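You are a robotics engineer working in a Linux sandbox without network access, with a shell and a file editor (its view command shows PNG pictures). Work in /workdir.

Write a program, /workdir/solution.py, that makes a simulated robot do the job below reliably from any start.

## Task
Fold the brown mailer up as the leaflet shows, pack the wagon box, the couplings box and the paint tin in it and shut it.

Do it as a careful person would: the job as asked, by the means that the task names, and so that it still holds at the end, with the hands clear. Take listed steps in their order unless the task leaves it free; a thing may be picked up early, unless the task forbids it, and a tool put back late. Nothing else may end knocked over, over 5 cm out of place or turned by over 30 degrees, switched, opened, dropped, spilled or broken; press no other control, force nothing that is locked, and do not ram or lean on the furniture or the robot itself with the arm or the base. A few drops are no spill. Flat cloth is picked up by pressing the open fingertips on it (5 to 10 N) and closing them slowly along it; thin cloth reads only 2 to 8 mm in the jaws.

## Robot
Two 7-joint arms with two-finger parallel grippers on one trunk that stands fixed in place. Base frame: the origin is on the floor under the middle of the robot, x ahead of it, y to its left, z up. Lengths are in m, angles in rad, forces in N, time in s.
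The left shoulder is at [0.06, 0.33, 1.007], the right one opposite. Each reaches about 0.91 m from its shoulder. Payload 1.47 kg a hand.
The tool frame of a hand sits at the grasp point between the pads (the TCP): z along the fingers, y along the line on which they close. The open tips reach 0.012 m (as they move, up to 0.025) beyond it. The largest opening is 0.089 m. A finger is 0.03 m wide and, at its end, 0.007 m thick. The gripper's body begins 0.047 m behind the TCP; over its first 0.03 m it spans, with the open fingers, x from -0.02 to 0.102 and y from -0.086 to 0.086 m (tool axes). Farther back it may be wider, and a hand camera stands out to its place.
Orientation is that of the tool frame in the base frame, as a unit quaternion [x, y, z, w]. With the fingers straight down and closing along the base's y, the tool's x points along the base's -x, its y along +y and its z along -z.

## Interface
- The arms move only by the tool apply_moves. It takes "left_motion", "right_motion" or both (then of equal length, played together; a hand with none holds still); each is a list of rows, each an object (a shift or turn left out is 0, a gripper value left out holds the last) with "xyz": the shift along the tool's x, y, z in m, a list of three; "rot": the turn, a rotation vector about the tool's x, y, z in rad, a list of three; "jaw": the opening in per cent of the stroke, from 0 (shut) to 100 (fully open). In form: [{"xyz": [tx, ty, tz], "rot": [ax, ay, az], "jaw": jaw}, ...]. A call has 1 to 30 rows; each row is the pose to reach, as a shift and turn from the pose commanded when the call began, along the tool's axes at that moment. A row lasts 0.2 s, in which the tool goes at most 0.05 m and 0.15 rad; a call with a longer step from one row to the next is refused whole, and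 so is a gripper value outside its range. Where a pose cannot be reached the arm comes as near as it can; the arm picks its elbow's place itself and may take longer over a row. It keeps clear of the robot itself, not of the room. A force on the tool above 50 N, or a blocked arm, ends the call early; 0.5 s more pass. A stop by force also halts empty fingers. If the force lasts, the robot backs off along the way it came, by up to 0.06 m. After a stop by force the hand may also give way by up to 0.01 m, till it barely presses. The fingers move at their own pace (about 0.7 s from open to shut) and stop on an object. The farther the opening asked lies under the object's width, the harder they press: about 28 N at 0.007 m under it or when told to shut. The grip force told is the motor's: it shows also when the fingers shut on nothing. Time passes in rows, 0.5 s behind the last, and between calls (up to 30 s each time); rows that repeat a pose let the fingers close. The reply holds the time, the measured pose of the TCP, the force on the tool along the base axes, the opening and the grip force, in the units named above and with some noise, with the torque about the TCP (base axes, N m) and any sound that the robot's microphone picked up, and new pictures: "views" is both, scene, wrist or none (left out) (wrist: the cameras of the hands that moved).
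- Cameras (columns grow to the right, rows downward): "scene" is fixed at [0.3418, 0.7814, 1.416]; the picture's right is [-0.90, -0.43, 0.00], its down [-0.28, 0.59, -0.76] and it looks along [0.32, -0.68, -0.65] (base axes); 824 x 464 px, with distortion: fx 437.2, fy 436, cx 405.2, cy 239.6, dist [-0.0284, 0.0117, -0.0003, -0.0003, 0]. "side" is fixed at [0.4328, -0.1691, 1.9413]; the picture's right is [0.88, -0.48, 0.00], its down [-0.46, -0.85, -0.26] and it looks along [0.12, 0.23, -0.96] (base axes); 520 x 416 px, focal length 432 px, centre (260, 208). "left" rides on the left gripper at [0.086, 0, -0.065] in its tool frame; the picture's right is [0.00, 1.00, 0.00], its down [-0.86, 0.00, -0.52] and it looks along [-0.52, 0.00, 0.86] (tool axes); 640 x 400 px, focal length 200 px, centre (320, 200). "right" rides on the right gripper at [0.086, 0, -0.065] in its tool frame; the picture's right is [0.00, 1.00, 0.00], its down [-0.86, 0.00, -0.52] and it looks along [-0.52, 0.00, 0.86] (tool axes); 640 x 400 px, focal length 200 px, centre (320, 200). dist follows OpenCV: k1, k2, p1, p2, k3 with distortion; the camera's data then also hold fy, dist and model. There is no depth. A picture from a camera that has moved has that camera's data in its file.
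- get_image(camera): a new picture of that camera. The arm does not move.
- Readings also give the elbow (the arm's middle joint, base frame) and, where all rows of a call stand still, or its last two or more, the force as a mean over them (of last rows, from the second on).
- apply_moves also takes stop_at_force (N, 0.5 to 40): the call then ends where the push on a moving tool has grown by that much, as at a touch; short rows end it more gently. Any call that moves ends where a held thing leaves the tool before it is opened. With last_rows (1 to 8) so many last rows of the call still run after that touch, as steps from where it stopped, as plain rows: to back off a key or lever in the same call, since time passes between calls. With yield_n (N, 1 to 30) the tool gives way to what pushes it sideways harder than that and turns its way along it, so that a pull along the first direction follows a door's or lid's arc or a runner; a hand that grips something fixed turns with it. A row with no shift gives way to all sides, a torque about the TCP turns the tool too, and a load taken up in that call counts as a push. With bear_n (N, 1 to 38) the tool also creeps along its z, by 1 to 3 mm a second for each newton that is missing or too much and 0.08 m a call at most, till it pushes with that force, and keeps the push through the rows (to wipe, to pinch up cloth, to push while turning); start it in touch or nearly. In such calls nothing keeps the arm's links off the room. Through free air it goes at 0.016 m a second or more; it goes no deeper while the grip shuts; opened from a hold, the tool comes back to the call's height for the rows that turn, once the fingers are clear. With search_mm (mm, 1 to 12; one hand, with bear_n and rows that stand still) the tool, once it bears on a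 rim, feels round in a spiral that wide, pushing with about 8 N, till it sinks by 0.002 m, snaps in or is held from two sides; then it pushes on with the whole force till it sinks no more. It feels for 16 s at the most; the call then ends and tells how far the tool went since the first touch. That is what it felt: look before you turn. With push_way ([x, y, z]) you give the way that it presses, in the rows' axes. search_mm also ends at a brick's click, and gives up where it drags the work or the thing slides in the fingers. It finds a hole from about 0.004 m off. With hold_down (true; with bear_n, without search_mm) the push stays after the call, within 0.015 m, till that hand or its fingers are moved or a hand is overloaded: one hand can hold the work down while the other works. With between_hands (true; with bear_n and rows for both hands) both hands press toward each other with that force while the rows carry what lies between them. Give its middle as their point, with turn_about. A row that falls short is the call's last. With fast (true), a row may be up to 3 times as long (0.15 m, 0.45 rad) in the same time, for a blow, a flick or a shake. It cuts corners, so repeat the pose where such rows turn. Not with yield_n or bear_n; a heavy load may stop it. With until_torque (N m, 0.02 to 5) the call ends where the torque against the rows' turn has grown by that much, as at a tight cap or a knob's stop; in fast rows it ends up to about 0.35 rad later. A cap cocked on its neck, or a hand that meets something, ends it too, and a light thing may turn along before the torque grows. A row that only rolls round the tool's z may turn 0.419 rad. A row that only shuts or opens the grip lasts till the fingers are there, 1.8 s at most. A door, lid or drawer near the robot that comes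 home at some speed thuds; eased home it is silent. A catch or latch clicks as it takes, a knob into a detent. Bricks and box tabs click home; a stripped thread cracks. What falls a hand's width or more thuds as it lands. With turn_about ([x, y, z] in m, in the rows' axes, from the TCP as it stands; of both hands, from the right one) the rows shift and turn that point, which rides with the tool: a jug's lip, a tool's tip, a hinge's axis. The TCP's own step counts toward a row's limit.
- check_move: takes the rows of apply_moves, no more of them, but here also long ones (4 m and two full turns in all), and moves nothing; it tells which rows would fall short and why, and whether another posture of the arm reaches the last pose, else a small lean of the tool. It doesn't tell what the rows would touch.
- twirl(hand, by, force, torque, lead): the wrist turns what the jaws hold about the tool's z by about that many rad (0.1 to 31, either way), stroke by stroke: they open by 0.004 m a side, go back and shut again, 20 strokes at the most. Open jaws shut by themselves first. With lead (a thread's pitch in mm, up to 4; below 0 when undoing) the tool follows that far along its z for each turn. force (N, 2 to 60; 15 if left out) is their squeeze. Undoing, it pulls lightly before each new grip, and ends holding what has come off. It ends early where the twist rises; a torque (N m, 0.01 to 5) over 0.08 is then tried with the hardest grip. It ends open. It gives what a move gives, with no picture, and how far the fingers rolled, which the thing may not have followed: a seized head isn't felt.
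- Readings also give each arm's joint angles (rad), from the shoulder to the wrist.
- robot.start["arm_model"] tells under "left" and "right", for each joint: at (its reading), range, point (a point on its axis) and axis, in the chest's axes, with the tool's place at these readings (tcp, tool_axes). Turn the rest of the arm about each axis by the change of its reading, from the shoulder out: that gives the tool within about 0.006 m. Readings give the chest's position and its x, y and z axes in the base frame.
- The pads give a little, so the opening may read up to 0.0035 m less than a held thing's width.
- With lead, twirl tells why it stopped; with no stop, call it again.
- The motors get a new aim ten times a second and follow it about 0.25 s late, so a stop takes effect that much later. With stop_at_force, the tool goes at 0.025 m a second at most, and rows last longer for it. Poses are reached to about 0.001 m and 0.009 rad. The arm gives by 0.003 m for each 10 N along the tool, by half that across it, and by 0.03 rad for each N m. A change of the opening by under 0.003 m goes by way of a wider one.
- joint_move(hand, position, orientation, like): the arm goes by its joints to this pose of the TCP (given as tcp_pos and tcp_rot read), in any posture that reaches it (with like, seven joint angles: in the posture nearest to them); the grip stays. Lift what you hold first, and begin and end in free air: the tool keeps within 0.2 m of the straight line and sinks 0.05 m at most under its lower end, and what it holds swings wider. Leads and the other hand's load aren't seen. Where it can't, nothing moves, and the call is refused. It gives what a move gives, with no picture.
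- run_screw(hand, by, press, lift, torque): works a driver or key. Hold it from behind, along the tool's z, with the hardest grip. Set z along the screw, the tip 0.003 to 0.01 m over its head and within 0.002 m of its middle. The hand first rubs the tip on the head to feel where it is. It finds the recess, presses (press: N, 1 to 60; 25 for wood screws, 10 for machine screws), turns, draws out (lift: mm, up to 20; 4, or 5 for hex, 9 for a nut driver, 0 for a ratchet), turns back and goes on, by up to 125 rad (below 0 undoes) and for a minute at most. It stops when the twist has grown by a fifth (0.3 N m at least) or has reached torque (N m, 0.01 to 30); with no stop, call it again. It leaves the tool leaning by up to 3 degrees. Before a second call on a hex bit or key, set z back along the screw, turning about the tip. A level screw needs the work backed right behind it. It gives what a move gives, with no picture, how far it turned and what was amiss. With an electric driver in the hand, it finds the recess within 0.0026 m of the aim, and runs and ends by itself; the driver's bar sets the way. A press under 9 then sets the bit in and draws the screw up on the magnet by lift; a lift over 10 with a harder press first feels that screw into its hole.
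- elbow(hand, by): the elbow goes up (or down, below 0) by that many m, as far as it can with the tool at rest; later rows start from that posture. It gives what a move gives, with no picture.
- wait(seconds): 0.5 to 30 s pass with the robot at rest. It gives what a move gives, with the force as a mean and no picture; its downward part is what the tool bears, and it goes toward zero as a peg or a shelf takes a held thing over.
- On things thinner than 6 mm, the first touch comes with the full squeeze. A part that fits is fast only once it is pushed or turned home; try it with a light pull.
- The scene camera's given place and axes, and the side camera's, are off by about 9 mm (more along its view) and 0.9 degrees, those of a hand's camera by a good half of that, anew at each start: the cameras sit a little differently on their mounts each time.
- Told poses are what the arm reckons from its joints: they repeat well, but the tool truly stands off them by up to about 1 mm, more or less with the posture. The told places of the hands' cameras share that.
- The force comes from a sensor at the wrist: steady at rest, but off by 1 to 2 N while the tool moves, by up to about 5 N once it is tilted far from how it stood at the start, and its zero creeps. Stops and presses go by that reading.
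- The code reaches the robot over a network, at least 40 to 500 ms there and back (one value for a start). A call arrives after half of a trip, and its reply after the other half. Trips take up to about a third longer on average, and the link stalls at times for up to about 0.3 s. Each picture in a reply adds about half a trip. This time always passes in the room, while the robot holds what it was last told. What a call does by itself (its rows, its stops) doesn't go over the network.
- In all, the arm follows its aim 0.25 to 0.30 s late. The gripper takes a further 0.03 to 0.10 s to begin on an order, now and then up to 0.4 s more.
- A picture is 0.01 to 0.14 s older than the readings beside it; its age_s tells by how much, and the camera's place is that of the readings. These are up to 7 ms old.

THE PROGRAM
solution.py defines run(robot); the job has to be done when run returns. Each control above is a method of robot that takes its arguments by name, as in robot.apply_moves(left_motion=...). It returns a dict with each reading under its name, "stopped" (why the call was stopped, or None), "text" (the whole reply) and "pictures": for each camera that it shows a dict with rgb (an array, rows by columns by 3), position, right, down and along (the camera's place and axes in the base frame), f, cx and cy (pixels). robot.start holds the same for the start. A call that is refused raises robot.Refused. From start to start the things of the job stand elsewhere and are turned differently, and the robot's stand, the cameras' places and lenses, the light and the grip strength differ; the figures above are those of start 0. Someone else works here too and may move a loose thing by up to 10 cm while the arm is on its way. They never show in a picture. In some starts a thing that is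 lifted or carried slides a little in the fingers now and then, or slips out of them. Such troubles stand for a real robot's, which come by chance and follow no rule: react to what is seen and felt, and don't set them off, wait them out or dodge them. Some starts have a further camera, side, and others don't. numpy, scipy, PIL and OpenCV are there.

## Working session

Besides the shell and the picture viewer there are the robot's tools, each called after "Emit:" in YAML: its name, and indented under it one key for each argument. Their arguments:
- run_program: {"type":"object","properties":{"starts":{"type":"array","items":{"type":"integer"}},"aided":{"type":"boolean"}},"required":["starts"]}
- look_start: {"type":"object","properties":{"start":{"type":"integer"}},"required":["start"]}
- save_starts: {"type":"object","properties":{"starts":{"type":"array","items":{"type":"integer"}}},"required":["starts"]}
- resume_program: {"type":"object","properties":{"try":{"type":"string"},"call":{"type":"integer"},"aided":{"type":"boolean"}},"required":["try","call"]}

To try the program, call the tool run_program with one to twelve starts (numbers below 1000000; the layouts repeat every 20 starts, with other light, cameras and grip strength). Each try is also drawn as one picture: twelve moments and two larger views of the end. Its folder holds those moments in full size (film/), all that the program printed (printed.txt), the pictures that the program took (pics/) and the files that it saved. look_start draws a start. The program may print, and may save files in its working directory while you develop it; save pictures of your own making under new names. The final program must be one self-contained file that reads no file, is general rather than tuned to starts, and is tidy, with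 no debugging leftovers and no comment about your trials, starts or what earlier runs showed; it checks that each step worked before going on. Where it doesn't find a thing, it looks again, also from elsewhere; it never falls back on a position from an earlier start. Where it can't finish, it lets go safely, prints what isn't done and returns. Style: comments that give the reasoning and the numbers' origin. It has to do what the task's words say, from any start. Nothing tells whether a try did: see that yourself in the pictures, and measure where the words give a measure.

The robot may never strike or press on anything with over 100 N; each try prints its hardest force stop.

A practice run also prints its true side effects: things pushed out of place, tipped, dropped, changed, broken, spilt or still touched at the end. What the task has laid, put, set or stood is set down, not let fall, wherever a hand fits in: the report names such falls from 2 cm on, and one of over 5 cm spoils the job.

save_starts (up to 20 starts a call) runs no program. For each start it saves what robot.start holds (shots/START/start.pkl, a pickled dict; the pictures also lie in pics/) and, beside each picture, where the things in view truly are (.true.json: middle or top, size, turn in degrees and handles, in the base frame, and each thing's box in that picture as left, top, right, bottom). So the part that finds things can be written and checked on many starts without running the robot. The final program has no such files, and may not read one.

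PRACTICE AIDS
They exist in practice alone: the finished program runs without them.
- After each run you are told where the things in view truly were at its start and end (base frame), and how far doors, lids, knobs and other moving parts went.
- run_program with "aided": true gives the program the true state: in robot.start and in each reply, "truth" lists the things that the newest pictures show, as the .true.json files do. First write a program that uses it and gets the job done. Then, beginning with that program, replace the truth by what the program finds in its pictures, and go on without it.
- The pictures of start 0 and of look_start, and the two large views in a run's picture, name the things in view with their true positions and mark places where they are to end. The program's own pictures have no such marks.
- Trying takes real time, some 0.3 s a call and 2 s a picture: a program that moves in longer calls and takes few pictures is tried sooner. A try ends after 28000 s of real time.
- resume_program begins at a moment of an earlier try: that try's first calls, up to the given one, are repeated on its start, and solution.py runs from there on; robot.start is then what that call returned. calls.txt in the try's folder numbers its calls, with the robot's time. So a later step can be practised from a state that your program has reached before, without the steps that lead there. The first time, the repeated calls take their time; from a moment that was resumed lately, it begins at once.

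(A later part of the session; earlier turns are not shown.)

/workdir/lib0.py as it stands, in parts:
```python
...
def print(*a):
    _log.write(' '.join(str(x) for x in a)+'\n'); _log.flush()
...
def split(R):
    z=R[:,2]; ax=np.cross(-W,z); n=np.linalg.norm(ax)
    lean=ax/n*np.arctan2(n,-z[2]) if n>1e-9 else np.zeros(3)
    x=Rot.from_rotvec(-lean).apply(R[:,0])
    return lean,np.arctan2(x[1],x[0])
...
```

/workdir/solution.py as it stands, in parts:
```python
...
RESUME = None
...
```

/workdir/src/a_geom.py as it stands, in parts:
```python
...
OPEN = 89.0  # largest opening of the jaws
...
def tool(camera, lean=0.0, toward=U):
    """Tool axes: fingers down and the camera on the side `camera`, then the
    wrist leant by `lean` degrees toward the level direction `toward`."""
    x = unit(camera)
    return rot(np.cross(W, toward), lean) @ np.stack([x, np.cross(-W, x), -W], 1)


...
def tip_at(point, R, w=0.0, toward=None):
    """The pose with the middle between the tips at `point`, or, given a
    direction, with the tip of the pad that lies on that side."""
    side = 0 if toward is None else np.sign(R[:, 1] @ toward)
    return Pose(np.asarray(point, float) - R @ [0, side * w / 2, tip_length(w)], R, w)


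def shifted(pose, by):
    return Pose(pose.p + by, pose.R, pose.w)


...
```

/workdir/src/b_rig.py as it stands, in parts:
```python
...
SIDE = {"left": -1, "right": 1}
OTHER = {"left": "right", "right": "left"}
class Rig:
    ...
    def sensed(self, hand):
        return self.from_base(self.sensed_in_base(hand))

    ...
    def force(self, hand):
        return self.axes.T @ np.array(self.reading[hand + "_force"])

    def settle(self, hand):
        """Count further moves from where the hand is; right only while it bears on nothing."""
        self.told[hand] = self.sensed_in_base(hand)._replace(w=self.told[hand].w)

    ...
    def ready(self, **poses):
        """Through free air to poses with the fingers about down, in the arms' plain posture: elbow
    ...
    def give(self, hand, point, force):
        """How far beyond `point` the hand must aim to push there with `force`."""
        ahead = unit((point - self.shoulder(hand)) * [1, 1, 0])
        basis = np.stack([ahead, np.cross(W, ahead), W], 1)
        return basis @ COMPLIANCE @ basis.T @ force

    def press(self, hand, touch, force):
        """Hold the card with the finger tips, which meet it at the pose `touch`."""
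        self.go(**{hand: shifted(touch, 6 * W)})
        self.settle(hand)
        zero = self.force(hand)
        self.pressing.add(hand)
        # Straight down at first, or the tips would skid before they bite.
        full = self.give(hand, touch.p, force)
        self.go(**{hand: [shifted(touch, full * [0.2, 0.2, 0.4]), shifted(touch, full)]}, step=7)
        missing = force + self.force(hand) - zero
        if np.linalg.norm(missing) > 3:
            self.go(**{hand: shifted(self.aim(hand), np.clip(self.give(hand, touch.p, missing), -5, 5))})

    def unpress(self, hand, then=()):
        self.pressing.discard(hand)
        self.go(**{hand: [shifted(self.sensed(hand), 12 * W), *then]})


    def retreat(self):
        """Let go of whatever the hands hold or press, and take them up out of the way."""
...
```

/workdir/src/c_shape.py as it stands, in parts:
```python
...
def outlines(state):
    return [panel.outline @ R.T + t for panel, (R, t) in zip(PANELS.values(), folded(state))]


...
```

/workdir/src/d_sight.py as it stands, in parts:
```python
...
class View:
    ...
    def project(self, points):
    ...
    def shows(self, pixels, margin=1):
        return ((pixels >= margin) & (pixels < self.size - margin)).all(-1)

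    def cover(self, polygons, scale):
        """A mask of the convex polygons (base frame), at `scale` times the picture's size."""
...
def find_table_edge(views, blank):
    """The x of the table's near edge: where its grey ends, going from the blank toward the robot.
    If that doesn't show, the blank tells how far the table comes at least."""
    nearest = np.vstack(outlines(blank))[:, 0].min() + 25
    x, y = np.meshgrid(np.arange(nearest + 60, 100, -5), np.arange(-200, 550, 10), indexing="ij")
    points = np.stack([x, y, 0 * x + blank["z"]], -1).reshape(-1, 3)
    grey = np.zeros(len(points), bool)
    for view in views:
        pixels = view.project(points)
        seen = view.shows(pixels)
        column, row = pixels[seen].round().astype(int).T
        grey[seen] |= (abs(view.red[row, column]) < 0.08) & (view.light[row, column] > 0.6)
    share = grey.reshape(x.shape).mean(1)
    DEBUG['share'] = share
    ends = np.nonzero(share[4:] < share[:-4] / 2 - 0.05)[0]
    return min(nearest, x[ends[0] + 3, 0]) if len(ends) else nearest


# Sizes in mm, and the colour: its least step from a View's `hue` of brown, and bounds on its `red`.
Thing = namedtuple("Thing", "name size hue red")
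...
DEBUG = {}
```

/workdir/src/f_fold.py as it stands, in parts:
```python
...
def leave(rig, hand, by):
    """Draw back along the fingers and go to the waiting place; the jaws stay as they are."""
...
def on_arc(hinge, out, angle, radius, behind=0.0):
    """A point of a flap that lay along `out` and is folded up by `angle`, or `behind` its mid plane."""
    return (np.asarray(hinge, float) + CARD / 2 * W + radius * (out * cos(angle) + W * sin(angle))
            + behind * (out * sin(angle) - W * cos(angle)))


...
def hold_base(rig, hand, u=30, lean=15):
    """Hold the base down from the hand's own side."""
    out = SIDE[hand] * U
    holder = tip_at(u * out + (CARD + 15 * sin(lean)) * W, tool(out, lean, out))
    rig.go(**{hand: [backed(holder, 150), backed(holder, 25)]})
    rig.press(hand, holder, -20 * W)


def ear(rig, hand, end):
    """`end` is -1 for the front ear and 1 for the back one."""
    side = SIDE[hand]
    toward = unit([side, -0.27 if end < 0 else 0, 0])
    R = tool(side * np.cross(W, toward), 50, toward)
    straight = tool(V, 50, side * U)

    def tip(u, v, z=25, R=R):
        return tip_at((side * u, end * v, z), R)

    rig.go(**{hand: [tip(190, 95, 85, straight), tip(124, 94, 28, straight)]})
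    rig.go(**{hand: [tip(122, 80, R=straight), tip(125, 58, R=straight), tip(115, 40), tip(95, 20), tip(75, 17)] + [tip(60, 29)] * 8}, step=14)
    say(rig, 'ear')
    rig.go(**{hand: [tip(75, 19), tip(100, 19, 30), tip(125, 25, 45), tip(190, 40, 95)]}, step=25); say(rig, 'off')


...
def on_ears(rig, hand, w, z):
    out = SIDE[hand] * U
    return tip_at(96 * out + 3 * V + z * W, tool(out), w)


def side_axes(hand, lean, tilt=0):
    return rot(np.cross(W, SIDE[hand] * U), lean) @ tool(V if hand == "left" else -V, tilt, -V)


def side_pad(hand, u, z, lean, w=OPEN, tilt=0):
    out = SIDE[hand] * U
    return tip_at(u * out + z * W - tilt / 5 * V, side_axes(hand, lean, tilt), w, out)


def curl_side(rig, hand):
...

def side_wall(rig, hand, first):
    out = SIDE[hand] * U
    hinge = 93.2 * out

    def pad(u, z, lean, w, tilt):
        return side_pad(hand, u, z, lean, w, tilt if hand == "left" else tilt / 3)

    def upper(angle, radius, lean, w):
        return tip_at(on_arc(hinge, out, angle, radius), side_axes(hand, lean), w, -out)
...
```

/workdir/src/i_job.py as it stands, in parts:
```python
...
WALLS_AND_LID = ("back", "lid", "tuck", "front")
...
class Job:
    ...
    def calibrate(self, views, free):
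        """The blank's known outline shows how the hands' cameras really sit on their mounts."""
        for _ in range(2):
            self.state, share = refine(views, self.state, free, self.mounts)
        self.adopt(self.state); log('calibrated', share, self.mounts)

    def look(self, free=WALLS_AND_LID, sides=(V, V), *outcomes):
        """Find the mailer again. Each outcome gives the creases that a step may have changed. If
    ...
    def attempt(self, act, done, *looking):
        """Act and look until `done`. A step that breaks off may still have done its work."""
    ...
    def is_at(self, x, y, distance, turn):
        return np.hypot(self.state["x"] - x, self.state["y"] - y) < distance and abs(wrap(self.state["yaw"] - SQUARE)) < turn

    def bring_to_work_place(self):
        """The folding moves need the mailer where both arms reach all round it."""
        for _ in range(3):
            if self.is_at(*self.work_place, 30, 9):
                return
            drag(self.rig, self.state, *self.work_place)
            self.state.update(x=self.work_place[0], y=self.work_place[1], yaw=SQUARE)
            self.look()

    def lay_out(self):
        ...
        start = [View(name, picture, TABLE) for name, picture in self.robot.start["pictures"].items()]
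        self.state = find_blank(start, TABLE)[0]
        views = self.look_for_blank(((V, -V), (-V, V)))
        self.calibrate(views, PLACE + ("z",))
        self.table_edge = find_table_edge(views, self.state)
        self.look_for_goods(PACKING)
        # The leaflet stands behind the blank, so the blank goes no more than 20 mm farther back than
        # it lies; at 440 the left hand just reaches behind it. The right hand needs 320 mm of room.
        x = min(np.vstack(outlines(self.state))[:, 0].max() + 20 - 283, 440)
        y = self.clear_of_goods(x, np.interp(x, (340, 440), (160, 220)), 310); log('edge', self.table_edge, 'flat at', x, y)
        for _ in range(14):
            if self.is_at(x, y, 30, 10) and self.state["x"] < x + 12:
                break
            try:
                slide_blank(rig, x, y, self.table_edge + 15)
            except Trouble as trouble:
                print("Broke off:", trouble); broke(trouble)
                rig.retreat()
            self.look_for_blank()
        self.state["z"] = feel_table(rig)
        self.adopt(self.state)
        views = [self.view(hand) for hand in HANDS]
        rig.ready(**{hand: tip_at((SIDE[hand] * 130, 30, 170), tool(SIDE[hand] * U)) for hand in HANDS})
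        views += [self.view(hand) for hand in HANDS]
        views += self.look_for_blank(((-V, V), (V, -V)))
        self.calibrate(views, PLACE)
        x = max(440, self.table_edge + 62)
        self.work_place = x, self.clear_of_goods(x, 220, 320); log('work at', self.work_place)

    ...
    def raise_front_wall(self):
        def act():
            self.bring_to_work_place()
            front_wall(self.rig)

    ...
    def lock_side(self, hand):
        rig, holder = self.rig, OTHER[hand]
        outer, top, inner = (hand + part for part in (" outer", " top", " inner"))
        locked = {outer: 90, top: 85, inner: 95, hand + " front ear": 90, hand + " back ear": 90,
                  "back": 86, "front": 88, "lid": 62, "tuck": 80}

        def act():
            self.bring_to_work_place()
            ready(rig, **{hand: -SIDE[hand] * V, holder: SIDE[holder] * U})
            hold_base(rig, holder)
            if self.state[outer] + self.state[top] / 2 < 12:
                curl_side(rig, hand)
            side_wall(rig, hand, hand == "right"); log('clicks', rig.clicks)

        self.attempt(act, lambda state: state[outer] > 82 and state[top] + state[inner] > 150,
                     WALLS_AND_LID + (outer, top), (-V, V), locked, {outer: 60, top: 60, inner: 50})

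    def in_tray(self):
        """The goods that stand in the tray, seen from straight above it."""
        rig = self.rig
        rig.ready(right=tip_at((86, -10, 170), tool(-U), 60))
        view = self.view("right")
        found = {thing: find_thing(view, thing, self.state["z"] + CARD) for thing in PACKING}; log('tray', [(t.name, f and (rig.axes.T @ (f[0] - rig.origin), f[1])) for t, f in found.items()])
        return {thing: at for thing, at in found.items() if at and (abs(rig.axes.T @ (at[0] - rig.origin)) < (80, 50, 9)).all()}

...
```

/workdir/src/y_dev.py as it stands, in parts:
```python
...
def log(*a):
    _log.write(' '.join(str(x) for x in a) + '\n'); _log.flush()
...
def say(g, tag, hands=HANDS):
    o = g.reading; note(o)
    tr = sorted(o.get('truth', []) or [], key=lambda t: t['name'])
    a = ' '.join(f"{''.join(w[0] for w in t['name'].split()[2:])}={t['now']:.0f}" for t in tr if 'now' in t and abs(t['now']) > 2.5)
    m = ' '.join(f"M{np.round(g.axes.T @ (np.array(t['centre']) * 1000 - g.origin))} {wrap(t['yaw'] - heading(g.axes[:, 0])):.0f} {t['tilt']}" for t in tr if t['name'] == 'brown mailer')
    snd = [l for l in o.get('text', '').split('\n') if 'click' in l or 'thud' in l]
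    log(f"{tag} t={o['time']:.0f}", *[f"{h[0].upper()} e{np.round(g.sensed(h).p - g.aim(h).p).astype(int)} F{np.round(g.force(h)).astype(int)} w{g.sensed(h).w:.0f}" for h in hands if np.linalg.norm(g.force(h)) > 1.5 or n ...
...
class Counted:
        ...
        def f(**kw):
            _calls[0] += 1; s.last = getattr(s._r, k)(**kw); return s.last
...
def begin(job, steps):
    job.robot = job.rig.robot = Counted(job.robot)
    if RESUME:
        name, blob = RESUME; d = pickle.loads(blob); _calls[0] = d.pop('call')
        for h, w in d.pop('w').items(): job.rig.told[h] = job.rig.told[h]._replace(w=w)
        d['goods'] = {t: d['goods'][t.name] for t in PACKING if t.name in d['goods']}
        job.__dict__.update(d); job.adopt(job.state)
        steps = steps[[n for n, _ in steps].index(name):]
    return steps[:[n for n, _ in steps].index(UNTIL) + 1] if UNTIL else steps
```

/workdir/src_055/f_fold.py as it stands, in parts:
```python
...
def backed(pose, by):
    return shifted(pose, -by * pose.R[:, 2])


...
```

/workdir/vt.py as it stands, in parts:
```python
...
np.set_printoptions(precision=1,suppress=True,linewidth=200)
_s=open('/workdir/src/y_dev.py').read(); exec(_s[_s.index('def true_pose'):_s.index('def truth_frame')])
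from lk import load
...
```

```bash
cd /workdir && for s in 3 8 2 5 14 18 0; do echo "== $s"; ./lg 057 start$s | sed -n '/STEP lock the right/,/STEP pack/p' | grep -E '^(STEP|low|pinch|unheld|open|seat|away|clicks)' | head -14 | sed -E 's/[lr][bf]e=[0-9]+ //g; s/(bw|fw|l|tf)=[-0-9]+ //g' | cut -c1-170; done
```

```text
== 3
STEP lock the right side wall calt=307
low t=357 L e[0 2 3] F[0 1 5] w62 R e[-3 1 3] F[-2 0 6] w20 | liw=4 low=15 lwt=19 riw=88 row=89 rwt=80 M[-1 -2 1] 0 0
pinch t=359 L e[-1 2 3] F[0 1 5] w62 R e[-2 1 2] F[-2 0 4] w9 | liw=4 low=14 lwt=19 riw=109 row=90 rwt=71 M[-2 -2 1] 0 0
unheld t=361 R e[-1 0 2] F[1 -1 6] w9 | riw=109 row=90 rwt=71 M[-2 -2 1] 0 0
open t=364 | riw=104 row=90 rwt=75 M[-1 -2 1] 0 0
seat t=368 R e[-4 3 12] F[-1 1 15] w0 | riw=99 row=90 rwt=80 M[-1 -2 2] 0 1 | heard: click, click
away t=372 | liw=4 low=14 lwt=19 riw=99 row=90 rwt=80 M[0 -2 1] 0 0
clicks 2
STEP lock the left side wall calt=379
low t=406 L e[2 2 2] F[1 -4 13] w17 R e[-4 4 14] F[1 -2 18] w0 | liw=97 low=89 lwt=74 riw=99 row=90 rwt=81 M[0 0 1] 0 0
pinch t=408 L e[0 2 1] F[1 3 0] w9 R e[-4 4 14] F[1 -2 18] w0 | liw=110 low=90 lwt=70 riw=99 row=90 rwt=81 M[0 0 1] 0 0
open t=409 R e[-4 4 14] F[1 -2 18] w0 | liw=108 low=90 lwt=71 riw=99 row=90 rwt=81 M[0 0 1] 0 0
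seat t=414 L e[1 6 11] F[1 0 16] w0 R e[-4 4 14] F[1 -1 17] w0 | liw=98 low=90 lwt=81 riw=99 row=90 rwt=81 M[-1 0 1] 0 0 | heard: click, click
away t=417 R e[-4 4 14] F[1 -2 18] w0 | liw=98 low=90 riw=99 row=90 rwt=81 M[-1 0 1] 0 0
== 8
STEP lock the right side wall calt=300
low t=348 L e[0 2 3] F[0 1 3] w62 R e[-2 1 3] F[-1 0 5] w18 | liw=4 low=14 lwt=21 riw=94 row=89 rwt=76 M[1 -3 1] 0 0
pinch t=350 L e[0 1 2] F[0 1 4] w62 R e[-1 1 2] F[-2 1 4] w9 | liw=4 low=14 lwt=21 riw=110 row=90 rwt=70 M[-1 -3 1] 0 0
unheld t=352 R e[-1 1 2] F[-1 1 6] w9 | riw=109 row=90 rwt=71 M[-1 -4 2] 0 0
open t=354 | riw=105 row=90 rwt=74 M[0 -4 1] 0 0
seat t=359 R e[-5 3 11] F[-1 0 16] w0 | riw=100 row=90 rwt=79 M[0 -4 2] 0 0
away t=363 | liw=4 low=14 lwt=20 riw=99 row=90 rwt=80 M[1 -4 1] 0 0
clicks 0
STEP lock the left side wall calt=371
low t=399 L e[1 1 0] F[3 -3 10] w16 R e[-4 2 13] F[-1 1 16] w0 | liw=100 low=89 lwt=73 riw=99 row=90 rwt=80 M[0 1 1] -1 0
pinch t=400 L e[-1 1 -2] F[1 0 4] w9 R e[-4 2 13] F[-1 0 16] w0 | liw=110 low=90 lwt=70 riw=99 row=90 rwt=80 M[0 1 1] 0 0
open t=402 R e[-4 2 13] F[-1 0 16] w0 | liw=109 low=90 lwt=70 riw=99 row=90 rwt=80 M[0 1 1] 0 0
seat t=407 L e[0 5 11] F[4 -4 21] w0 R e[-4 2 13] F[-1 1 15] w0 | liw=98 low=90 lwt=82 riw=99 row=90 rwt=80 M[0 1 1] 0 0 | heard: click, click
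away t=411 R e[-4 2 13] F[-1 0 16] w0 | liw=98 low=90 lwt=82 riw=99 row=90 rwt=80 M[0 1 1] 0 0
== 2
STEP lock the right side wall calt=289
low t=338 L e[1 2 3] F[0 0 6] w62 R e[-2 -1 2] F[0 0 4] w22 | liw=7 low=15 lwt=19 riw=81 row=89 rwt=85 M[3 0 2] 0 0
pinch t=340 L e[0 2 3] F[0 1 5] w62 R e[1 -1 1] F[2 -1 5] w10 | liw=7 low=14 lwt=19 riw=110 row=90 rwt=70 M[1 0 2] 0 0
unheld t=342 R e[0 -1 1] F[1 -1 4] w9 | riw=109 rlw=6 row=90 rwt=71 M[0 0 3] 0 0
open t=344 | riw=105 rlw=6 row=90 rwt=74 M[1 0 2] 0 0
seat t=348 R e[-4 2 12] F[0 1 14] w0 | riw=100 rlw=6 row=90 rwt=79 M[0 0 2] 0 0
away t=352 | liw=7 low=14 lwt=19 rlw=6 row=90 rwt=80 M[1 0 2] 0 0
clicks 0
STEP lock the left side wall calt=403
low t=430 L e[2 0 2] F[2 -6 14] w19 R e[-5 4 14] F[-1 1 16] w0 | liw=93 low=89 lwt=77 riw=99 row=90 rwt=80 M[-1 0 2] 0 0
pinch t=432 L e[0 0 0] F[-3 -1 3] w9 R e[-5 4 14] F[0 0 17] w0 | liw=109 low=90 lwt=71 riw=99 row=90 rwt=80 M[-1 0 2] 0 0
open t=434 R e[-5 4 14] F[0 0 17] w0 | liw=108 low=90 lwt=71 riw=99 row=90 rwt=80 M[-1 0 2] 0 0
seat t=438 L e[0 6 12] F[0 -3 24] w0 R e[-5 4 14] F[-1 1 16] w0 | liw=109 low=90 lwt=70 riw=99 row=90 rwt=80 M[-1 0 2] 0 0
away t=443 R e[-5 4 14] F[0 0 17] w0 | liw=109 low=90 riw=99 row=90 rwt=80 M[-1 0 2] 0 0
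== 5
STEP lock the right side wall calt=353
low t=410 L e[0 2 3] F[0 0 6] w62 R e[-4 2 4] F[-4 0 5] w20 | liw=3 low=14 lwt=20 riw=87 row=89 rwt=81 M[0 -2 1] 0 0
pinch t=412 L e[0 2 3] F[0 0 5] w62 R e[-1 1 2] F[0 0 6] w9 | liw=3 low=14 lwt=20 riw=109 row=90 rwt=72 M[-1 -2 1] 0 0
unheld t=415 R e[-1 1 2] F[-1 1 3] w9 | riw=108 row=90 rwt=72 M[0 -3 2] 0 0
open t=417 | riw=104 row=90 rwt=75 M[0 -3 1] 0 0
seat t=422 R e[-5 3 12] F[-1 2 14] w0 | riw=100 row=90 rwt=80 M[0 -3 1] 1 0
away t=426 | liw=3 low=14 lwt=20 riw=99 row=90 rwt=80 M[0 -3 1] 1 0
clicks 2
STEP lock the left side wall calt=468
low t=498 L e[2 0 1] F[2 -2 8] w16 R e[-6 3 14] F[0 -1 16] w0 | liw=100 low=89 lwt=73 riw=99 row=90 rwt=80 M[0 1 1] -1 0
pinch t=500 L e[0 -1 1] F[1 1 0] w9 R e[-6 3 14] F[0 -1 17] w0 | liw=110 low=90 lwt=70 riw=99 row=90 rwt=80 M[0 0 1] 0 0
open t=502 R e[-6 3 14] F[0 -1 16] w0 | liw=109 low=90 lwt=69 riw=99 row=90 rwt=80 M[0 0 1] 0 0
seat t=507 L e[1 4 12] F[1 -3 22] w0 R e[-6 3 14] F[-1 0 16] w0 | liw=109 low=90 lwt=70 riw=99 row=90 rwt=80 M[0 0 1] 0 0
away t=512 R e[-6 3 14] F[0 -1 17] w0 | liw=109 low=90 riw=99 row=90 rwt=80 M[0 0 1] 0 0
== 14
STEP lock the right side wall calt=311
low t=363 L e[0 2 3] F[0 1 6] w61 R e[-2 1 5] F[-2 0 6] w20 | liw=6 low=14 lwt=19 riw=87 row=89 rwt=81 M[1 -1 2] 0 0
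pinch t=364 L e[0 1 3] F[0 0 6] w61 R e[-1 1 3] F[-2 0 4] w9 | liw=6 low=13 lwt=19 riw=110 row=90 rwt=70 M[-1 -1 2] 0 0
unheld t=367 R e[0 1 3] F[1 -1 6] w9 | riw=109 row=90 rwt=71 M[0 -1 3] 0 0
open t=369 | riw=104 row=90 rwt=75 M[1 -1 2] 0 0
seat t=374 R e[-4 3 12] F[-1 1 13] w0 | riw=100 row=90 rwt=79 M[1 -1 2] 0 0
away t=378 | liw=6 low=13 lwt=19 riw=99 row=90 rwt=80 M[2 -1 2] 0 0
clicks 0
STEP lock the left side wall calt=385
low t=413 L e[2 1 1] F[2 1 7] w16 R e[-5 3 13] F[-1 0 16] w0 | liw=100 low=89 lwt=73 riw=99 row=90 rwt=80 M[1 -1 2] 0 0
pinch t=414 L e[0 0 0] F[0 2 2] w9 R e[-5 2 13] F[0 -1 17] w0 | liw=110 low=90 lwt=70 riw=99 row=90 rwt=80 M[1 -1 2] 0 0
open t=416 R e[-5 2 13] F[0 -1 17] w0 | liw=109 low=90 lwt=70 riw=99 row=90 rwt=80 M[1 -1 2] 0 0
seat t=421 L e[1 5 12] F[1 -3 24] w0 R e[-5 2 13] F[-2 0 16] w0 | liw=109 low=90 lwt=70 riw=99 row=90 rwt=80 M[1 -1 2] 0 0
away t=424 R e[-5 2 13] F[-1 0 16] w0 | liw=109 low=90 lwt=69 riw=99 row=90 rwt=80 M[1 -1 2] 0 0
== 18
STEP lock the right side wall calt=328
low t=378 L e[0 2 2] F[0 0 5] w62 R e[-2 0 4] F[-2 0 6] w20 | liw=4 low=13 lwt=21 riw=85 row=89 rwt=82 M[1 -2 1] 0 0
pinch t=379 L e[0 2 2] F[0 0 5] w62 R e[0 0 3] F[0 1 5] w9 | liw=4 low=14 lwt=21 riw=109 row=90 rwt=72 M[0 -2 1] 1 0
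unheld t=382 L e[-1 -1 -3] F[0 0 0] w60 R e[0 0 3] F[0 0 0] w9 | riw=108 row=90 rwt=72 M[0 -1 2] 0 0
open t=384 L e[-1 -1 -3] F[0 0 0] w60 R e[0 0 3] F[0 0 0] w30 | riw=105 row=90 rwt=74 M[0 -1 1] 0 0
seat t=388 L e[-1 -1 -3] F[0 0 0] w60 R e[-3 3 12] F[0 2 11] w0 | riw=103 row=90 rwt=77 M[1 -2 2] 0 0
away t=392 L e[-1 -1 -3] F[0 0 0] w60 R e[0 0 3] F[0 0 1] w0 | liw=4 low=14 lwt=21 riw=102 row=90 rwt=77 M[2 -2 1] 0 0
clicks 0
STEP lock the left side wall calt=399
low t=425 L e[1 0 2] F[1 -4 13] w17 R e[-4 4 14] F[0 0 16] w0 | liw=98 low=89 lwt=74 riw=102 row=90 rwt=78 M[1 2 1] 0 0
pinch t=426 L e[0 0 1] F[-1 1 4] w9 R e[-4 4 14] F[1 0 17] w0 | liw=110 low=90 lwt=71 riw=102 row=90 rwt=78 M[1 2 1] 0 0
open t=428 R e[-4 4 14] F[1 0 17] w0 | liw=108 low=90 lwt=71 riw=102 row=90 rwt=78 M[1 2 1] 0 0
seat t=432 L e[1 5 11] F[0 -2 22] w0 R e[-4 4 14] F[0 1 16] w0 | liw=99 low=90 lwt=80 riw=102 row=90 rwt=78 M[1 2 1] 0 0 | heard: click, click
away t=436 R e[-4 4 14] F[1 0 18] w0 | liw=99 low=90 riw=102 row=90 rwt=78 M[1 2 1] 0 0
== 0
STEP lock the right side wall calt=371
low t=418 L e[0 1 3] F[0 0 5] w62 R e[-2 -1 3] F[0 0 6] w18 | liw=5 low=17 lwt=15 riw=95 row=89 rwt=76 M[0 -1 1] 0 0
pinch t=419 L e[0 1 3] F[0 0 5] w62 R e[-2 -1 1] F[-2 0 4] w9 | liw=5 low=17 lwt=15 riw=110 row=90 rwt=70 M[-2 -1 1] 0 0
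unheld t=422 R e[-1 -1 1] F[-1 0 5] w9 | riw=110 row=90 rwt=70 M[-2 -1 1] 0 0
open t=424 | riw=107 row=90 rwt=72 M[-1 -2 1] 0 0
seat t=428 R e[-6 2 12] F[-1 1 15] w0 | riw=109 row=90 rwt=70 M[-1 -2 3] 0 1
away t=432 | liw=5 low=17 lwt=15 riw=109 row=90 rwt=70 M[2 -3 1] 0 0
clicks 0
```

```bash
cd /workdir && python3 - <<'E'
import re
p='src/f_fold.py'; s=open(p).read()
a=s.index('def side_wall(')
s=s[:a]+'''def side_wall(rig, hand, rolled):
    out, holder, first = SIDE[hand] * U, OTHER[hand], hand == "right"

    def pad(u, z, lean, w, tilt=0):
        return side_pad(hand, u, z, lean, w, tilt / 3 if first else tilt)

    def upper(angle, radius, lean, w):
        return tip_at(on_arc(93.2 * out, out, angle, radius), side_axes(hand, lean), w, -out)

    def go(*way, **options):
        rig.go(**{hand: way}, **options)

    if first:
        rig.unpress(holder, [tip_at(-50 * out + 85 * W, tool(-out, 15, -out)), on_ears(rig, holder, OPEN, 90), on_ears(rig, holder, OPEN, 72)])
        rig.settle(holder)
        rig.pressing.add(holder)
        rig.go(**{holder: on_ears(rig, holder, OPEN, 60)}, step=4); say(rig, 'on ears')
    if rolled:
        go(pad(185, 75, 50, 85), pad(185, 75, 50, 85), pad(160, 50, 50, 85))
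        go(pad(125, 22, 50, 85), pad(108, 25, 50, 80), step=18); say(rig, 'again')
    else:
        go(upper(25, 170, 42, 0), upper(2, 143, 42, 0))
        go(*[upper(*p) for p in ((3, 124, 42, 0), (15, 122, 42, 0), (30, 118, 45, 0), (45, 112, 48, 0), (60, 104, 50, 0), (75, 98, 50, 20))], step=18); say(rig, 'raise')
    if first:
        for w, z in ((80, 56.5), (70, 53), (60, 50)):
            rig.go(**{holder: on_ears(rig, holder, w, z)}); say(rig, 'upright')
    go(*([] if rolled else [upper(90, 95, 50, 40), upper(102, 94, 50, 55)]), pad(96, 42, 50, 60, 10), step=14); say(rig, 'up')
    go(*[pad(*p) for p in ((95.5, 37, 35, 58, 18), (95.5, 34, 22, 54, 18), (95.5, 28, 10, 48, 18))], step=5); say(rig, 'mid')
    go(*[pad(*p) for p in ((95.5, 22, 3, 42, 17), (95.5, 16, 0, 36, 15), (95.5, 13, 0, 28, 15), (95.5, 12, 0, 20, 15), (95.5, 12, 0, 14, 15))], step=5); say(rig, 'low')
    shut = pad(95, 14, 0, 10, 15)._replace(w=0)
    go(*[shut] * 4); say(rig, 'pinch'); log(rig.sensed(hand).w, rig.reading[hand + '_grasp_force'])
    light = shut._replace(w=7)
    go(*[light] * 2); say(rig, 'eased'); log(rig.sensed(hand).w, rig.reading[hand + '_grasp_force'])
    light = shifted(light, rig.give(hand, light.p, -12 * W) - 3 * W)
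    go(light, light, step=3); say(rig, 'stroked'); log(rig.sensed(hand).w, rig.reading[hand + '_grasp_force'])
    if first:
        leave(rig, holder, 60); say(rig, 'unheld')
    go(*[shut._replace(w=30)] * 3); say(rig, 'open')
    top = tip_at(88 * out - 5 * V + 69 * W, side_axes(hand, 0, 15))
    go(*[backed(shut._replace(w=30), 70)] * 2, *[backed(top, 14)] * 2)
    rig.press(hand, top, -24 * W); say(rig, 'seat')
    leave(rig, hand, 40); say(rig, 'away')
    if not first:
        leave(rig, holder, 100)
'''
s=s.replace('''[tip(190, 95, 85, straight), tip(124, 94, 28, straight)]''','''[tip(190, 102, 85, straight), tip(126, 101, 30, straight), tip(124, 98, 28, straight)]''')
open(p,'w').write(s)

p='src/b_rig.py'; s=open(p).read()
s=s.replace('''        missing = force + self.force(hand) - zero
        if np.linalg.norm(missing) > 3:
            self.go(''','''        for _ in range(2):
            missing = force + self.force(hand) - zero
            if np.linalg.norm(missing) < 3.5:
                break
            self.go(''').replace('*then]})\n\n\n','*then]})\n\n')
open(p,'w').write(s)

p='src/i_job.py'; s=open(p).read()
a=s.index('        def act():\n            self.bring_to_work_place()\n            ready(rig, **{hand: -SIDE[hand] * V'); b=s.index('    def in_tray')
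s=s[:a]+'''        clicks = rig.clicks

        def act():
            self.bring_to_work_place()
            ready(rig, **{hand: -SIDE[hand] * V, holder: SIDE[holder] * U})
            hold_base(rig, holder)
            if self.state[outer] + self.state[top] / 2 < 12:
                curl_side(rig, hand)
            side_wall(rig, hand, self.state[inner] > 30); log('clicks', rig.clicks - clicks)

        self.attempt(act, lambda state: state[outer] > 82 and rig.clicks >= clicks + 2,
                     WALLS_AND_LID + (outer,), (-V, V), locked, {outer: 52, top: 46, inner: 65})

'''+s[b:]
s=s.replace('outer: 90, top: 85, inner: 95,','outer: 90, top: 81, inner: 99,').replace('"back": 86, "front": 88, "lid": 62, "tuck": 80}\n\n        clicks','"back": 84, "front": 84, "lid": 61, "tuck": 78}\n        clicks')
s=s.replace('tip_at((86, -10, 170), tool(-U), 60)','tip_at((30, -10, 170), tool(-U), 60)')
open(p,'w').write(s)

p='src/d_sight.py'; s=open(p).read()
a=s.index('    grey = np.zeros(len(points), bool)'); b=s.index('# Sizes in mm, and the colour')
s=s[:a]+'''    grey, count = np.zeros((2, len(points)))
    for view in views:
        pixels = view.project(points)
        seen = view.shows(pixels)
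        column, row = pixels[seen].round().astype(int).T
        grey[seen] += (abs(view.red[row, column]) < 0.08) & (view.light[row, column] > 0.6)
        count[seen] += 1.0 - view.cover(outlines(blank), 1)[row, column]
    share = grey.reshape(x.shape).sum(1) / (count.reshape(x.shape).sum(1) + 1)
    drop = share[:-4] - share[4:]
    DEBUG['share'] = share
    return min(nearest, x[np.argmax(drop) + 2, 0]) if drop.max() > 0.15 else nearest


'''+s[b:]
open(p,'w').write(s)

p='mk'; s=open(p).read()
s=s.replace('''    res=None
    if 'from' in a:
        run,step=a['from'].split(':');''','''    res=[]
    for one in a['from'].split(',') if 'from' in a else []:
        run,step=one.split(':');''').replace("res=(f[0].split('job_')[1][:-4].replace('_',' '),blob); print(","name=f[0].split('job_')[1][:-4].replace('_',' '); res.append((name,blob,float([l for l in open(f'runs/{run}/log.txt') if l.startswith('STEP '+name)][0].split('t=')[1]))); print(")
open(p,'w').write(s)
p='src/y_dev.py'; s=open(p).read()
s=s.replace("name, blob = RESUME; d =","name, blob, _ = min(RESUME, key=lambda r: abs(r[2] - job.robot.start['time'])); d =")
open(p,'w').write(s)
E
cat vt.py | head -30; grep -h "flat at\|work at" runs/057_*/log.txt; ./lg 057 start9 | grep -E 'LOOK|slide|STEP|TROUBLE|drag' | cut -c1-200
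```

```text
import sys,time,json,pickle,glob
for f in sorted(glob.glob('/workdir/src/[a-x]_*.py')): exec(open(f).read())
np.set_printoptions(precision=1,suppress=True,linewidth=200)
_s=open('/workdir/src/y_dev.py').read(); exec(_s[_s.index('def true_pose'):_s.index('def truth_frame')])
from lk import load
def draw(view,state,S=2,crop=(120,0,520,260),found=None):
    im=cv2.resize(view.picture['rgb'][:,:,::-1],None,fx=S,fy=S,interpolation=cv2.INTER_CUBIC); im=(255*(im/255.)**.7).astype(np.uint8)
    for o in outlines(state): cv2.polylines(im,[np.int32(((view.project(o)+.5)*S-.5)*16)],True,(0,200,0),1,cv2.LINE_AA,4)
    if found is not None:
        for p in found[3]:
            if np.isfinite(p[0]): cv2.circle(im,tuple(np.int32(((p+.5)*S-.5)*16)),16,(0,0,255),-1,cv2.LINE_AA,4)
    return im[crop[1]*S:crop[3]*S,crop[0]*S:crop[2]*S] if crop else im
def sheet(ims,cols=2,name='pics/t.png'):
    while len(ims)%cols: ims.append(ims[0]*0)
    cv2.imwrite(name,np.vstack([np.hstack(ims[i:i+cols]) for i in range(0,len(ims),cols)]))
def pose(s): return np.array([s['x'],s['y'],s['yaw']])
edge 390.8056318384673 flat at 440 220.0
work at (np.float64(452.8056318384673), 220)
edge 187.3154146482388 flat at 359.89183895101417 243.03565615598473
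work at (440, np.float64(253.03565615598473))
edge 242.5323492343387 flat at 367.4912102357812 176.4947261414687
work at (440, 220)
edge 390.8411019577586 flat at 440 220.0
work at (np.float64(452.8411019577586), 220)
edge 233.90886849404728 flat at 370.87098383780994 179.1290212177532
work at (440, 220)
edge 192.17186667318867 flat at 337.20320270991124 160.0
work at (440, 220)
edge 189.78454333113694 flat at 370.9213122375488 201.6546430008018
work at (440, 220)
edge 236.160540945187 flat at 384.29660799388955 186.57796479633373
work at (440, 220)
edge 189.30236612757642 flat at 371.3926066630123 182.69067407048513
work at (440, 220)
edge 379.73808557256865 flat at 440 220.0
work at (np.float64(441.73808557256865), 220)
STEP lay the blank out call=0 t=0
LOOK v4 t=16 (688,258,740.0,122) err[-0.9 -5.1 0.3]
LOOK v4 t=16 (689,260,739.4,122) err
slide 0.35 222.65946797027493 [74.3 140.3 0] (array([55., -87., 0]), array([35., 253., 0])) 60.23755705123614
LOOK v7 t=38 (642,286,739.4,161) err[0 -1.9 -0.9]
slide 0.35 163.3947314252352 [129.3 56.1 0] (array([-55., -87., 0]), array([55., 172., 0])) 88.00960129312364
LOOK v9 t=52 (616,295,739.4,-178) err[0.3 -1.8 -0.8]
slide 0.5 131.93877422028407 [136.8 11.9 0] (array([-124., 0., 0]), array([55., 172., 0])) 42.661830987832786
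LOOK v11 t=66 (592,315,739.4,-157) err[0.4 -1 -0.6]
slide 0.7 100.41349020838807 [140.2 -9.6 0] (array([-190., 0., 0]), array([55., 87., 0])) 30.815312128055893
LOOK v13 t=85 (531,291,739.4,-137) err[-0.3 -0.5 -0.6]
slide 0.7 70.87990033147236 [81.3 -33.7 0] (array([-190., 0., 0]), array([55., 0., 0])) 51.47906019689407
LOOK v15 t=101 (466,253,739.4,-111) err[-1.4 0.3 -0.7]
slide 1 31.709287322398097 [21.7 -18.5 0] (array([-124., 0., 0]), array([124., 0., 0])) 20.256332144638918
LOOK v17 t=114 (438,219,739.4,-87) err[-1.7 -0.1 -0.5]
LOOK v17 t=121 (438,219,739.4,-87) err
LOOK v25 t=138 (439,218,739.4,-87) err[-1 -0.7 -0.5]
LOOK v25 t=138 (438,218,739.4,-86) err
STEP raise the back wall call=76 t=138
LOOK v27 t=186 (434,217,739.4,-85) err[-2.3 -1.4 0.2] back=70 lid=81 tuck=82
STEP raise the front wall call=94 t=186
LOOK v29 t=226 (433,219,739.4,-84) err[-1.6 0.4 0.6] front=68 back=68 lid=82 tuck=82
STEP fold the right ears in call=113 t=226
TROUBLE the mailer is not to be seen ['<lambda>:1331', 'fold_ears:1239', 'attempt:1143', 'look:1132']
```

```bash
cd /workdir && python3 - <<'E'
p='src/i_job.py'; s=open(p).read()
s=s.replace('''            if self.is_at(*self.work_place, 30, 9):''','''            if self.is_at(*self.work_place, 30, 9) and self.state["x"] > self.table_edge + 48:''')
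s=s.replace('''+ 20 - 283, 440)''','''+ 20 - 283, max(440, self.table_edge + 25))''')
s=s.replace('''and self.state["x"] < x + 12:''','''and self.table_edge + 8 < self.state["x"] < x + 12:''')
s=s.replace('''self.table_edge + 62''','''self.table_edge + 65''')
open(p,'w').write(s)
E
cat chk.py; cat smoke.py | head -60
```

```text
import sys,kin
from kin import report
for f in ('a_geom','b_rig','f_fold','g_pack','h_shut'): exec(open(f'src/{f}.py').read())
P=((440,220,-90),)
T=dict(fw=90,bw=85,lfe=90,rfe=90,lbe=90,rbe=90,row=90,low=90,rwt=85,lwt=85,riw=95,liw=95)
r=lambda tag,a,L=None,R=None: report(tag,dict(T,**a),L,R,P)




for p,wg in (((77,102,62,122,42),55),((85,96,48,76,28),105),((108,87,48,76,27),105),((142,82,48,76,27),105),((152,84,50,112,28),88),((167,90,52,120,26),88)):
  q=[on_wing(h,*p) for h in HANDS]; r((p[0],round(q[0].w),q[0].R[:,0].round(1)),dict(l=max(p[0],85)-85,tf=51,rlw=wg,llw=wg),*q)
import os,pickle,numpy as np,copy,sys
from scipy.spatial.transform import Rotation as Ro
src=open('/workdir/solution.py').read(); sys.path.insert(0,'/workdir'); from lk import load
os.makedirs('/tmp/smoke',exist_ok=True); os.chdir('/tmp/smoke')
class Fake:
    class Refused(Exception): pass
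    def __init__(s):
        s.start=pickle.load(open('/workdir/shots/7/start.pkl','rb')); s.r=dict(s.start,stopped=None,text=''); s.L=load('/workdir/runs/056_start7/look_02_cal.pkl'); s.G=load('/workdir/runs/056_start7/look_07_goods.pkl')
    def apply_moves(s,left_motion=None,right_motion=None,**k):
        s.r=dict(s.r)
        for h,m in(('left',left_motion),('right',right_motion)):
            if m:
                assert len(m)<=30; p=np.zeros(3); q=Ro.identity()
                for r in m:
                    assert np.linalg.norm(np.array(r['xyz'])-p)<=.05 and (q.inv()*Ro.from_rotvec(r['rot'])).magnitude()<=.15; p=np.array(r['xyz']); q=Ro.from_rotvec(r['rot'])
                R=Ro.from_quat(s.r[h+'_tcp_rot']); s.r[h+'_tcp_pos']=list(np.array(s.r[h+'_tcp_pos'])+R.apply(p)); s.r[h+'_tcp_rot']=list((R*q).as_quat()); s.r[h+'_gripper_width']=(m[-1]['jaw']*.89+6)/1000
        s.r['time']+=.2*len(left_motion or right_motion)+.8
        return s.r
    def joint_move(s,hand,position,orientation,like):
        s.r=dict(s.r); s.r[hand+'_tcp_pos']=position; s.r[hand+'_tcp_rot']=orientation; s.r[hand+'_joint angles']=like; s.r['time']+=3; return s.r
    def get_image(s,camera): return dict(s.r,pictures=(s.G if s.goods and camera=='right' else s.L)['pictures'])
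    goods=False
exec(src)
F=Fake()
_g=Job.look_for_goods
def lg(self,t): F.goods=True; _g(self,t); F.goods=False
Job.look_for_goods=lg
_l=Job.look
def lk(self,free=(),sides=(V,V),*o):
    if not hasattr(self,'once'): self.once=1; _l(self,free,sides,*o)
    self.views(*sides); self.adopt(dict(self.state,**(o[0] if o else {})))
Job.look=lk
_p=Job.pack_goods
def pg(self):
    global find_thing
    F.goods=True; self.in_tray(); Job.in_tray=lambda s:PACKING; _p(self)
Job.pack_goods=pg
run(F); print(F.r['time'])
```

```bash
cd /workdir && ./mk from=057_start7:left_side until="pack the goods" && grep -E "STEP lock" runs/057_start{7,0,2}/log.txt
```

```text
resume 057_start7 call 189
built 1427 lines 18:44:56
runs/057_start7/log.txt:STEP lock the right side wall call=157 t=385
runs/057_start7/log.txt:STEP lock the left side wall call=189 t=462
runs/057_start0/log.txt:STEP lock the right side wall call=172 t=371
runs/057_start2/log.txt:STEP lock the right side wall call=137 t=289
runs/057_start2/log.txt:STEP lock the left side wall call=189 t=403
```

```bash
cd /workdir && ./mk from=057_start7:left_side && python3 -c "
import re
s=open('solution.py').read()
print(len(s))"
```

```text
resume 057_start7 call 189
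built 1427 lines 18:45:05
76351
```

Emit:
resume_program:
  try: "057_start7"
  call: 189
  aided: true

```text
start 7: the program ran to its end; ended at 947 s after 197 calls; force stops 1, the hardest at 50 N; side effects: none; picture: runs/058_start7/film.png
truly, at the start (base frame, m): brown mailer middle [0.361, 0.179, 0.741], turned -74.0 degrees; wagon box middle [0.565, -0.185, 0.761], turned 157.0 degrees; brown mailer inside top [0.365, 0.18, 0.743], turned -74.0 degrees; couplings box middle [0.592, -0.109, 0.756], turned 146.0 degrees; paint tin middle [0.643, -0.051, 0.761], turned 153.0 degrees; brown mailer back wall middle [0.445, 0.203, 0.741], turned to -0.0 degrees (shut 90.0, open 0.0); brown mailer left back ear middle [0.412, 0.313, 0.741], turned to 0.0 degrees (shut 90.0, open 0.0); brown mailer lid middle [0.527, 0.226, 0.741], turned to -0.0 degrees (shut 90.0, open 0.0); brown mailer left outer wall middle [0.327, 0.298, 0.741], turned to -0.0 degrees (shut 90.0, open 0.0); brown mailer right back ear middle [0.475, 0.092, 0.741], turned to 0.0 degrees (shut 90.0, open 0.0); brown mailer right inner wall middle [0.413, -0.005, 0.741], turned to 0.0 degrees (shut 90.0, open 0.0); brown mailer front wall middle [0.278, 0.155, 0.741], turned to 0.0 degrees (shut 90.0, open 0.0); brown mailer left lid wing middle [0.499, 0.327, 0.741], turned to 0.0 degrees (shut 90.0, open 0.0); brown mailer right outer wall middle [0.395, 0.059, 0.741], turned to -0.0 degrees (shut 90.0, open 0.0); goods board middle [0.599, -0.118, 0.743], turned 153.0 degrees; brown mailer left wall top middle [0.318, 0.331, 0.741], turned to 0.0 degrees (shut 90.0, open 0.0)
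truly, at the end (base frame, m): brown mailer middle [0.325, 0.127, 0.741], turned -82.0 degrees; wagon box middle [0.305, 0.15, 0.758], turned -83.0 degrees; brown mailer inside top [0.329, 0.127, 0.743], turned -82.0 degrees; couplings box middle [0.356, 0.157, 0.753], turned -82.0 degrees; paint tin middle [0.339, 0.069, 0.758], turned -132.0 degrees; brown mailer right lid wing middle [0.339, 0.045, 0.806], turned to 88.3 degrees (shut 90.0, open 0.0); brown mailer right wall top middle [0.339, 0.038, 0.803], turned to 83.6 degrees (shut 90.0, open 0.0); brown mailer lid middle [0.337, 0.129, 0.826], turned to 69.2 degrees (shut 90.0, open 0.0); brown mailer left lid wing middle [0.315, 0.209, 0.806], turned to 88.3 degrees (shut 90.0, open 0.0); brown mailer left wall top middle [0.312, 0.216, 0.803], turned to 84.7 degrees (shut 90.0, open 0.0); brown mailer tuck flap middle [0.262, 0.117, 0.853], turned to 16.8 degrees (shut 90.0, open 0.0); brown mailer right back ear middle [0.372, 0.043, 0.773], turned to 89.5 degrees (shut 90.0, open 0.0); brown mailer right outer wall middle [0.339, 0.034, 0.772], turned to 89.5 degrees (shut 90.0, open 0.0); brown mailer right inner wall middle [0.338, 0.041, 0.773], turned to 95.7 degrees (shut 90.0, open 0.0); brown mailer left back ear middle [0.346, 0.221, 0.773], turned to 89.5 degrees (shut 90.0, open 0.0); brown mailer right front ear middle [0.304, 0.033, 0.773], turned to 89.4 degrees (shut 90.0, open 0.0)
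truly, parts that move: brown mailer back wall turns from 90 (shut) to 0 (open) degrees: -0 at the start, -0.1 to 131.4 on the way, 85.5 at the end; brown mailer left back ear turns from 90 (shut) to 0 (open) degrees: 0 at the start, 0 to 144.1 on the way, 89.5 at the end; brown mailer lid turns from 90 (shut) to 0 (open) degrees: -0 at the start, -51.1 to 94.2 on the way, 69.2 at the end; brown mailer left outer wall turns from 90 (shut) to 0 (open) degrees: -0 at the start, -0 to 90.4 on the way, 89.5 at the end; brown mailer right back ear turns from 90 (shut) to 0 (open) degrees: 0 at the start, 0 to 147.3 on the way, 89.5 at the end; brown mailer right inner wall turns from 90 (shut) to 0 (open) degrees: 0 at the start, 0 to 109.9 on the way, 95.7 at the end; brown mailer front wall turns from 90 (shut) to 0 (open) degrees: 0 at the start, 0 to 130.5 on the way, 83.5 at the end; brown mailer left lid wing turns from 90 (shut) to 0 (open) degrees: 0 at the start, 0 to 109.9 on the way, 88.3 at the end
Stopped: four attempts failed. Not done: shut the lid.
```

```bash
cd /workdir && cat > lh <<'E'
#!/bin/bash
# lh run start from to : short log
./lg $1 start$2 | sed -n "/STEP ${3:-}/,/STEP ${4:-zzz}/p" | sed -E 's/[lr][bf]e=(89|90) //g; s/[lr]ow=(89|90) //g' | cut -c1-${W:-190}
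E
chmod +x lh; ./lh 058 7 "lock the left" "crease"
```

```text
STEP lock the left side wall call=189 t=463
raise t=484 L e[0 0 1] F[-1 -1 1] w20 R e[-4 3 13] F[1 -1 18] w0 | bw=83 fw=83 lfe=81 liw=13 low=52 lwt=44 riw=100 rwt=79 M[1 1 1] 0 0
up t=487 L e[0 0 1] F[-1 -1 1] w60 R e[-4 3 13] F[1 -1 18] w0 | bw=83 liw=13 lwt=46 riw=100 rwt=79 M[1 1 1] 0 0
mid t=489 L e[0 1 2] F[0 0 2] w48 R e[-4 3 13] F[1 -1 18] w0 | bw=83 liw=45 lwt=84 riw=100 rwt=79 M[1 1 1] 0 0
low t=492 L e[2 1 1] F[1 -1 6] w16 R e[-4 3 13] F[0 -1 18] w0 | bw=84 liw=101 lwt=72 riw=100 rwt=79 M[1 1 1] 0 0
pinch t=494 L e[0 -1 -1] F[2 1 -5] w9 R e[-4 3 13] F[1 -2 19] w0 | bw=84 liw=110 lwt=70 riw=100 rwt=79 M[1 0 2] 1 0
9.2 15.2
eased t=496 L e[0 -1 -1] F[1 2 0] w9 R e[-4 3 13] F[1 -2 18] w0 | bw=84 liw=110 lwt=70 riw=100 rwt=79 M[1 0 2] 1 0
9.2 14.7
stroked t=498 L e[0 3 5] F[0 -6 18] w9 R e[-4 3 13] F[0 -1 18] w0 | bw=84 liw=106 lwt=74 riw=100 rwt=79 M[1 0 1] 1 0
9.2 15.1
open t=499 R e[-4 3 13] F[0 -1 18] w0 | bw=84 liw=104 lwt=75 riw=100 rwt=79 M[1 0 1] 1 0
HEARD ['heard: click, click']
seat t=505 L e[1 6 13] F[2 -2 24] w0 R e[-4 3 13] F[0 -1 18] w0 | bw=83 fw=83 liw=98 lwt=81 riw=100 rwt=79 M[1 0 1] 1 0
away t=508 R e[-4 3 13] F[0 -1 18] w0 | bw=83 fw=83 liw=98 lwt=81 l=-23 riw=100 rwt=79 M[1 0 1] 1 0
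clicks 2
share 0.9095477386934674
LOOK v2 t=520 (430,224,740.1,-89) err[0 2 0.2] front=83 back=85 lid=61 tuck=77 lo=89 lt=81 li=99 ro=88 rt=85 ri=95
STEP pack the goods call=214 t=520
drag grip t=531 | bw=83 liw=98 lwt=81 l=-22 rwt=79 tf=16 M[2 -1 2] 0 0
3.0
dragged t=534 | bw=83 liw=98 lwt=81 l=-22 rwt=79 tf=16 M[3 0 1] 0 0
share 0.8879781420765027
LOOK v4 t=542 (430,129,740.1,-90) err[-0.7 2.1 0.2] front=84 back=84 lid=61 tuck=77 lo=89 lt=81 li=99 ro=88 rt=85 ri=95
hover (array([565 , -181.8, 746.1]), np.float64(-22.309616515904594)) (array([565.4, -183.6, 746.7]), np.float64(-20.318257706159237))
at t=557 | liw=98 lwt=81 riw=100 rwt=79 M[2 0 1] 0 0
grip t=559 | liw=98 lwt=81 riw=100 rwt=79 M[2 0 1] 0 0
41.099999999999994 [0.3 0 0.5]
over t=564 | bw=83 fw=83 liw=98 lwt=81 l=-22 riw=100 rwt=79 M[2 0 1] 0 0
41.099999999999994
down t=566 | bw=83 fw=83 liw=98 lwt=81 riw=100 rwt=79 M[2 0 1] 0 0 | stopped in row 6 (right hand)
[-0.8 0.7 0.4]
packed t=569 | bw=83 fw=83 lwt=81 l=-22 riw=100 rwt=79 tf=16 M[2 0 1] 0 0
tray [('wagon box', (array([-23.8, -15.3, 3]), np.float64(90.4555724575044))), ('couplings box', None), ('paint tin', None)]
hover (array([592.5, -105.7, 746.1]), np.float64(145.67288630072434)) (array([590.9, -105.5, 746.7]), np.float64(-32.928780161654004))
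at t=580 | bw=83 lwt=81 l=-22 riw=100 rwt=79 M[2 0 1] 0 0
grip t=583 R e[0 1 1] F[-1 1 2] w51 | bw=83 lwt=81 l=-22 riw=100 rwt=79 M[2 0 1] 0 0
51.1 [-0.7 0.6 1.7]
over t=588 | bw=83 fw=83 liw=98 lwt=81 l=-22 riw=100 rwt=79 M[2 0 1] 0 0
51.1
down t=590 | bw=83 fw=83 liw=98 lwt=81 l=-22 riw=100 M[2 1 1] 0 0 | stopped in row 6 (right hand)
[0.5 1.3 1.8]
packed t=593 | bw=83 fw=83 l=-22 riw=100 rwt=79 tf=16 M[2 1 1] 0 0
tray [('wagon box', (array([-24.1, -14.7, 3]), np.float64(89.83425747617528))), ('couplings box', (array([-22.9, 33.3, 3]), np.float64(90.8841105412771))), ('paint tin', None)]
hover (array([642.8, -46.4, 746.1]), np.float64(393.14079400975214)) (array([641.8, -47.3, 746.7]), np.float64(21.59240513891318))
at t=606 | bw=83 lwt=81 l=-24 riw=100 rwt=79 tf=16 M[2 1 1] 0 0
grip t=609 R e[1 0 1] F[1 -1 2] w34 | bw=83 lwt=81 l=-24 riw=100 rwt=79 tf=16 M[2 1 1] 0 0
34.0 [0.7 -0.9 2.1]
over t=613 | bw=83 fw=83 liw=98 lwt=81 l=-24 riw=100 rwt=79 M[2 1 1] 0 0
34.0
down t=615 | bw=83 fw=83 liw=98 lwt=81 l=-24 riw=100 rwt=79 M[2 1 1] 0 0 | stopped in row 6 (right hand)
[1.1 -1 1.1]
packed t=618 | bw=83 fw=83 lwt=81 l=-24 riw=100 rwt=79 tf=16 M[2 1 1] 0 0
tray [('wagon box', (array([-23.3, -14.5, 3]), np.float64(90.74875263902565))), ('couplings box', (array([-21.9, 33.4, 3]), np.float64(89.63770775393769))), ('paint tin', (array([52.9, 4.2, 
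share 0.8982630272952854
LOOK v12 t=631 (431,128,740.1,-89) err[-0.1 1.7 0.1] front=84 back=84 lid=60 tuck=74 lo=89 lt=81 li=99 ro=88 rt=85 ri=95
STEP crease the lid's flaps call=261 t=631
```

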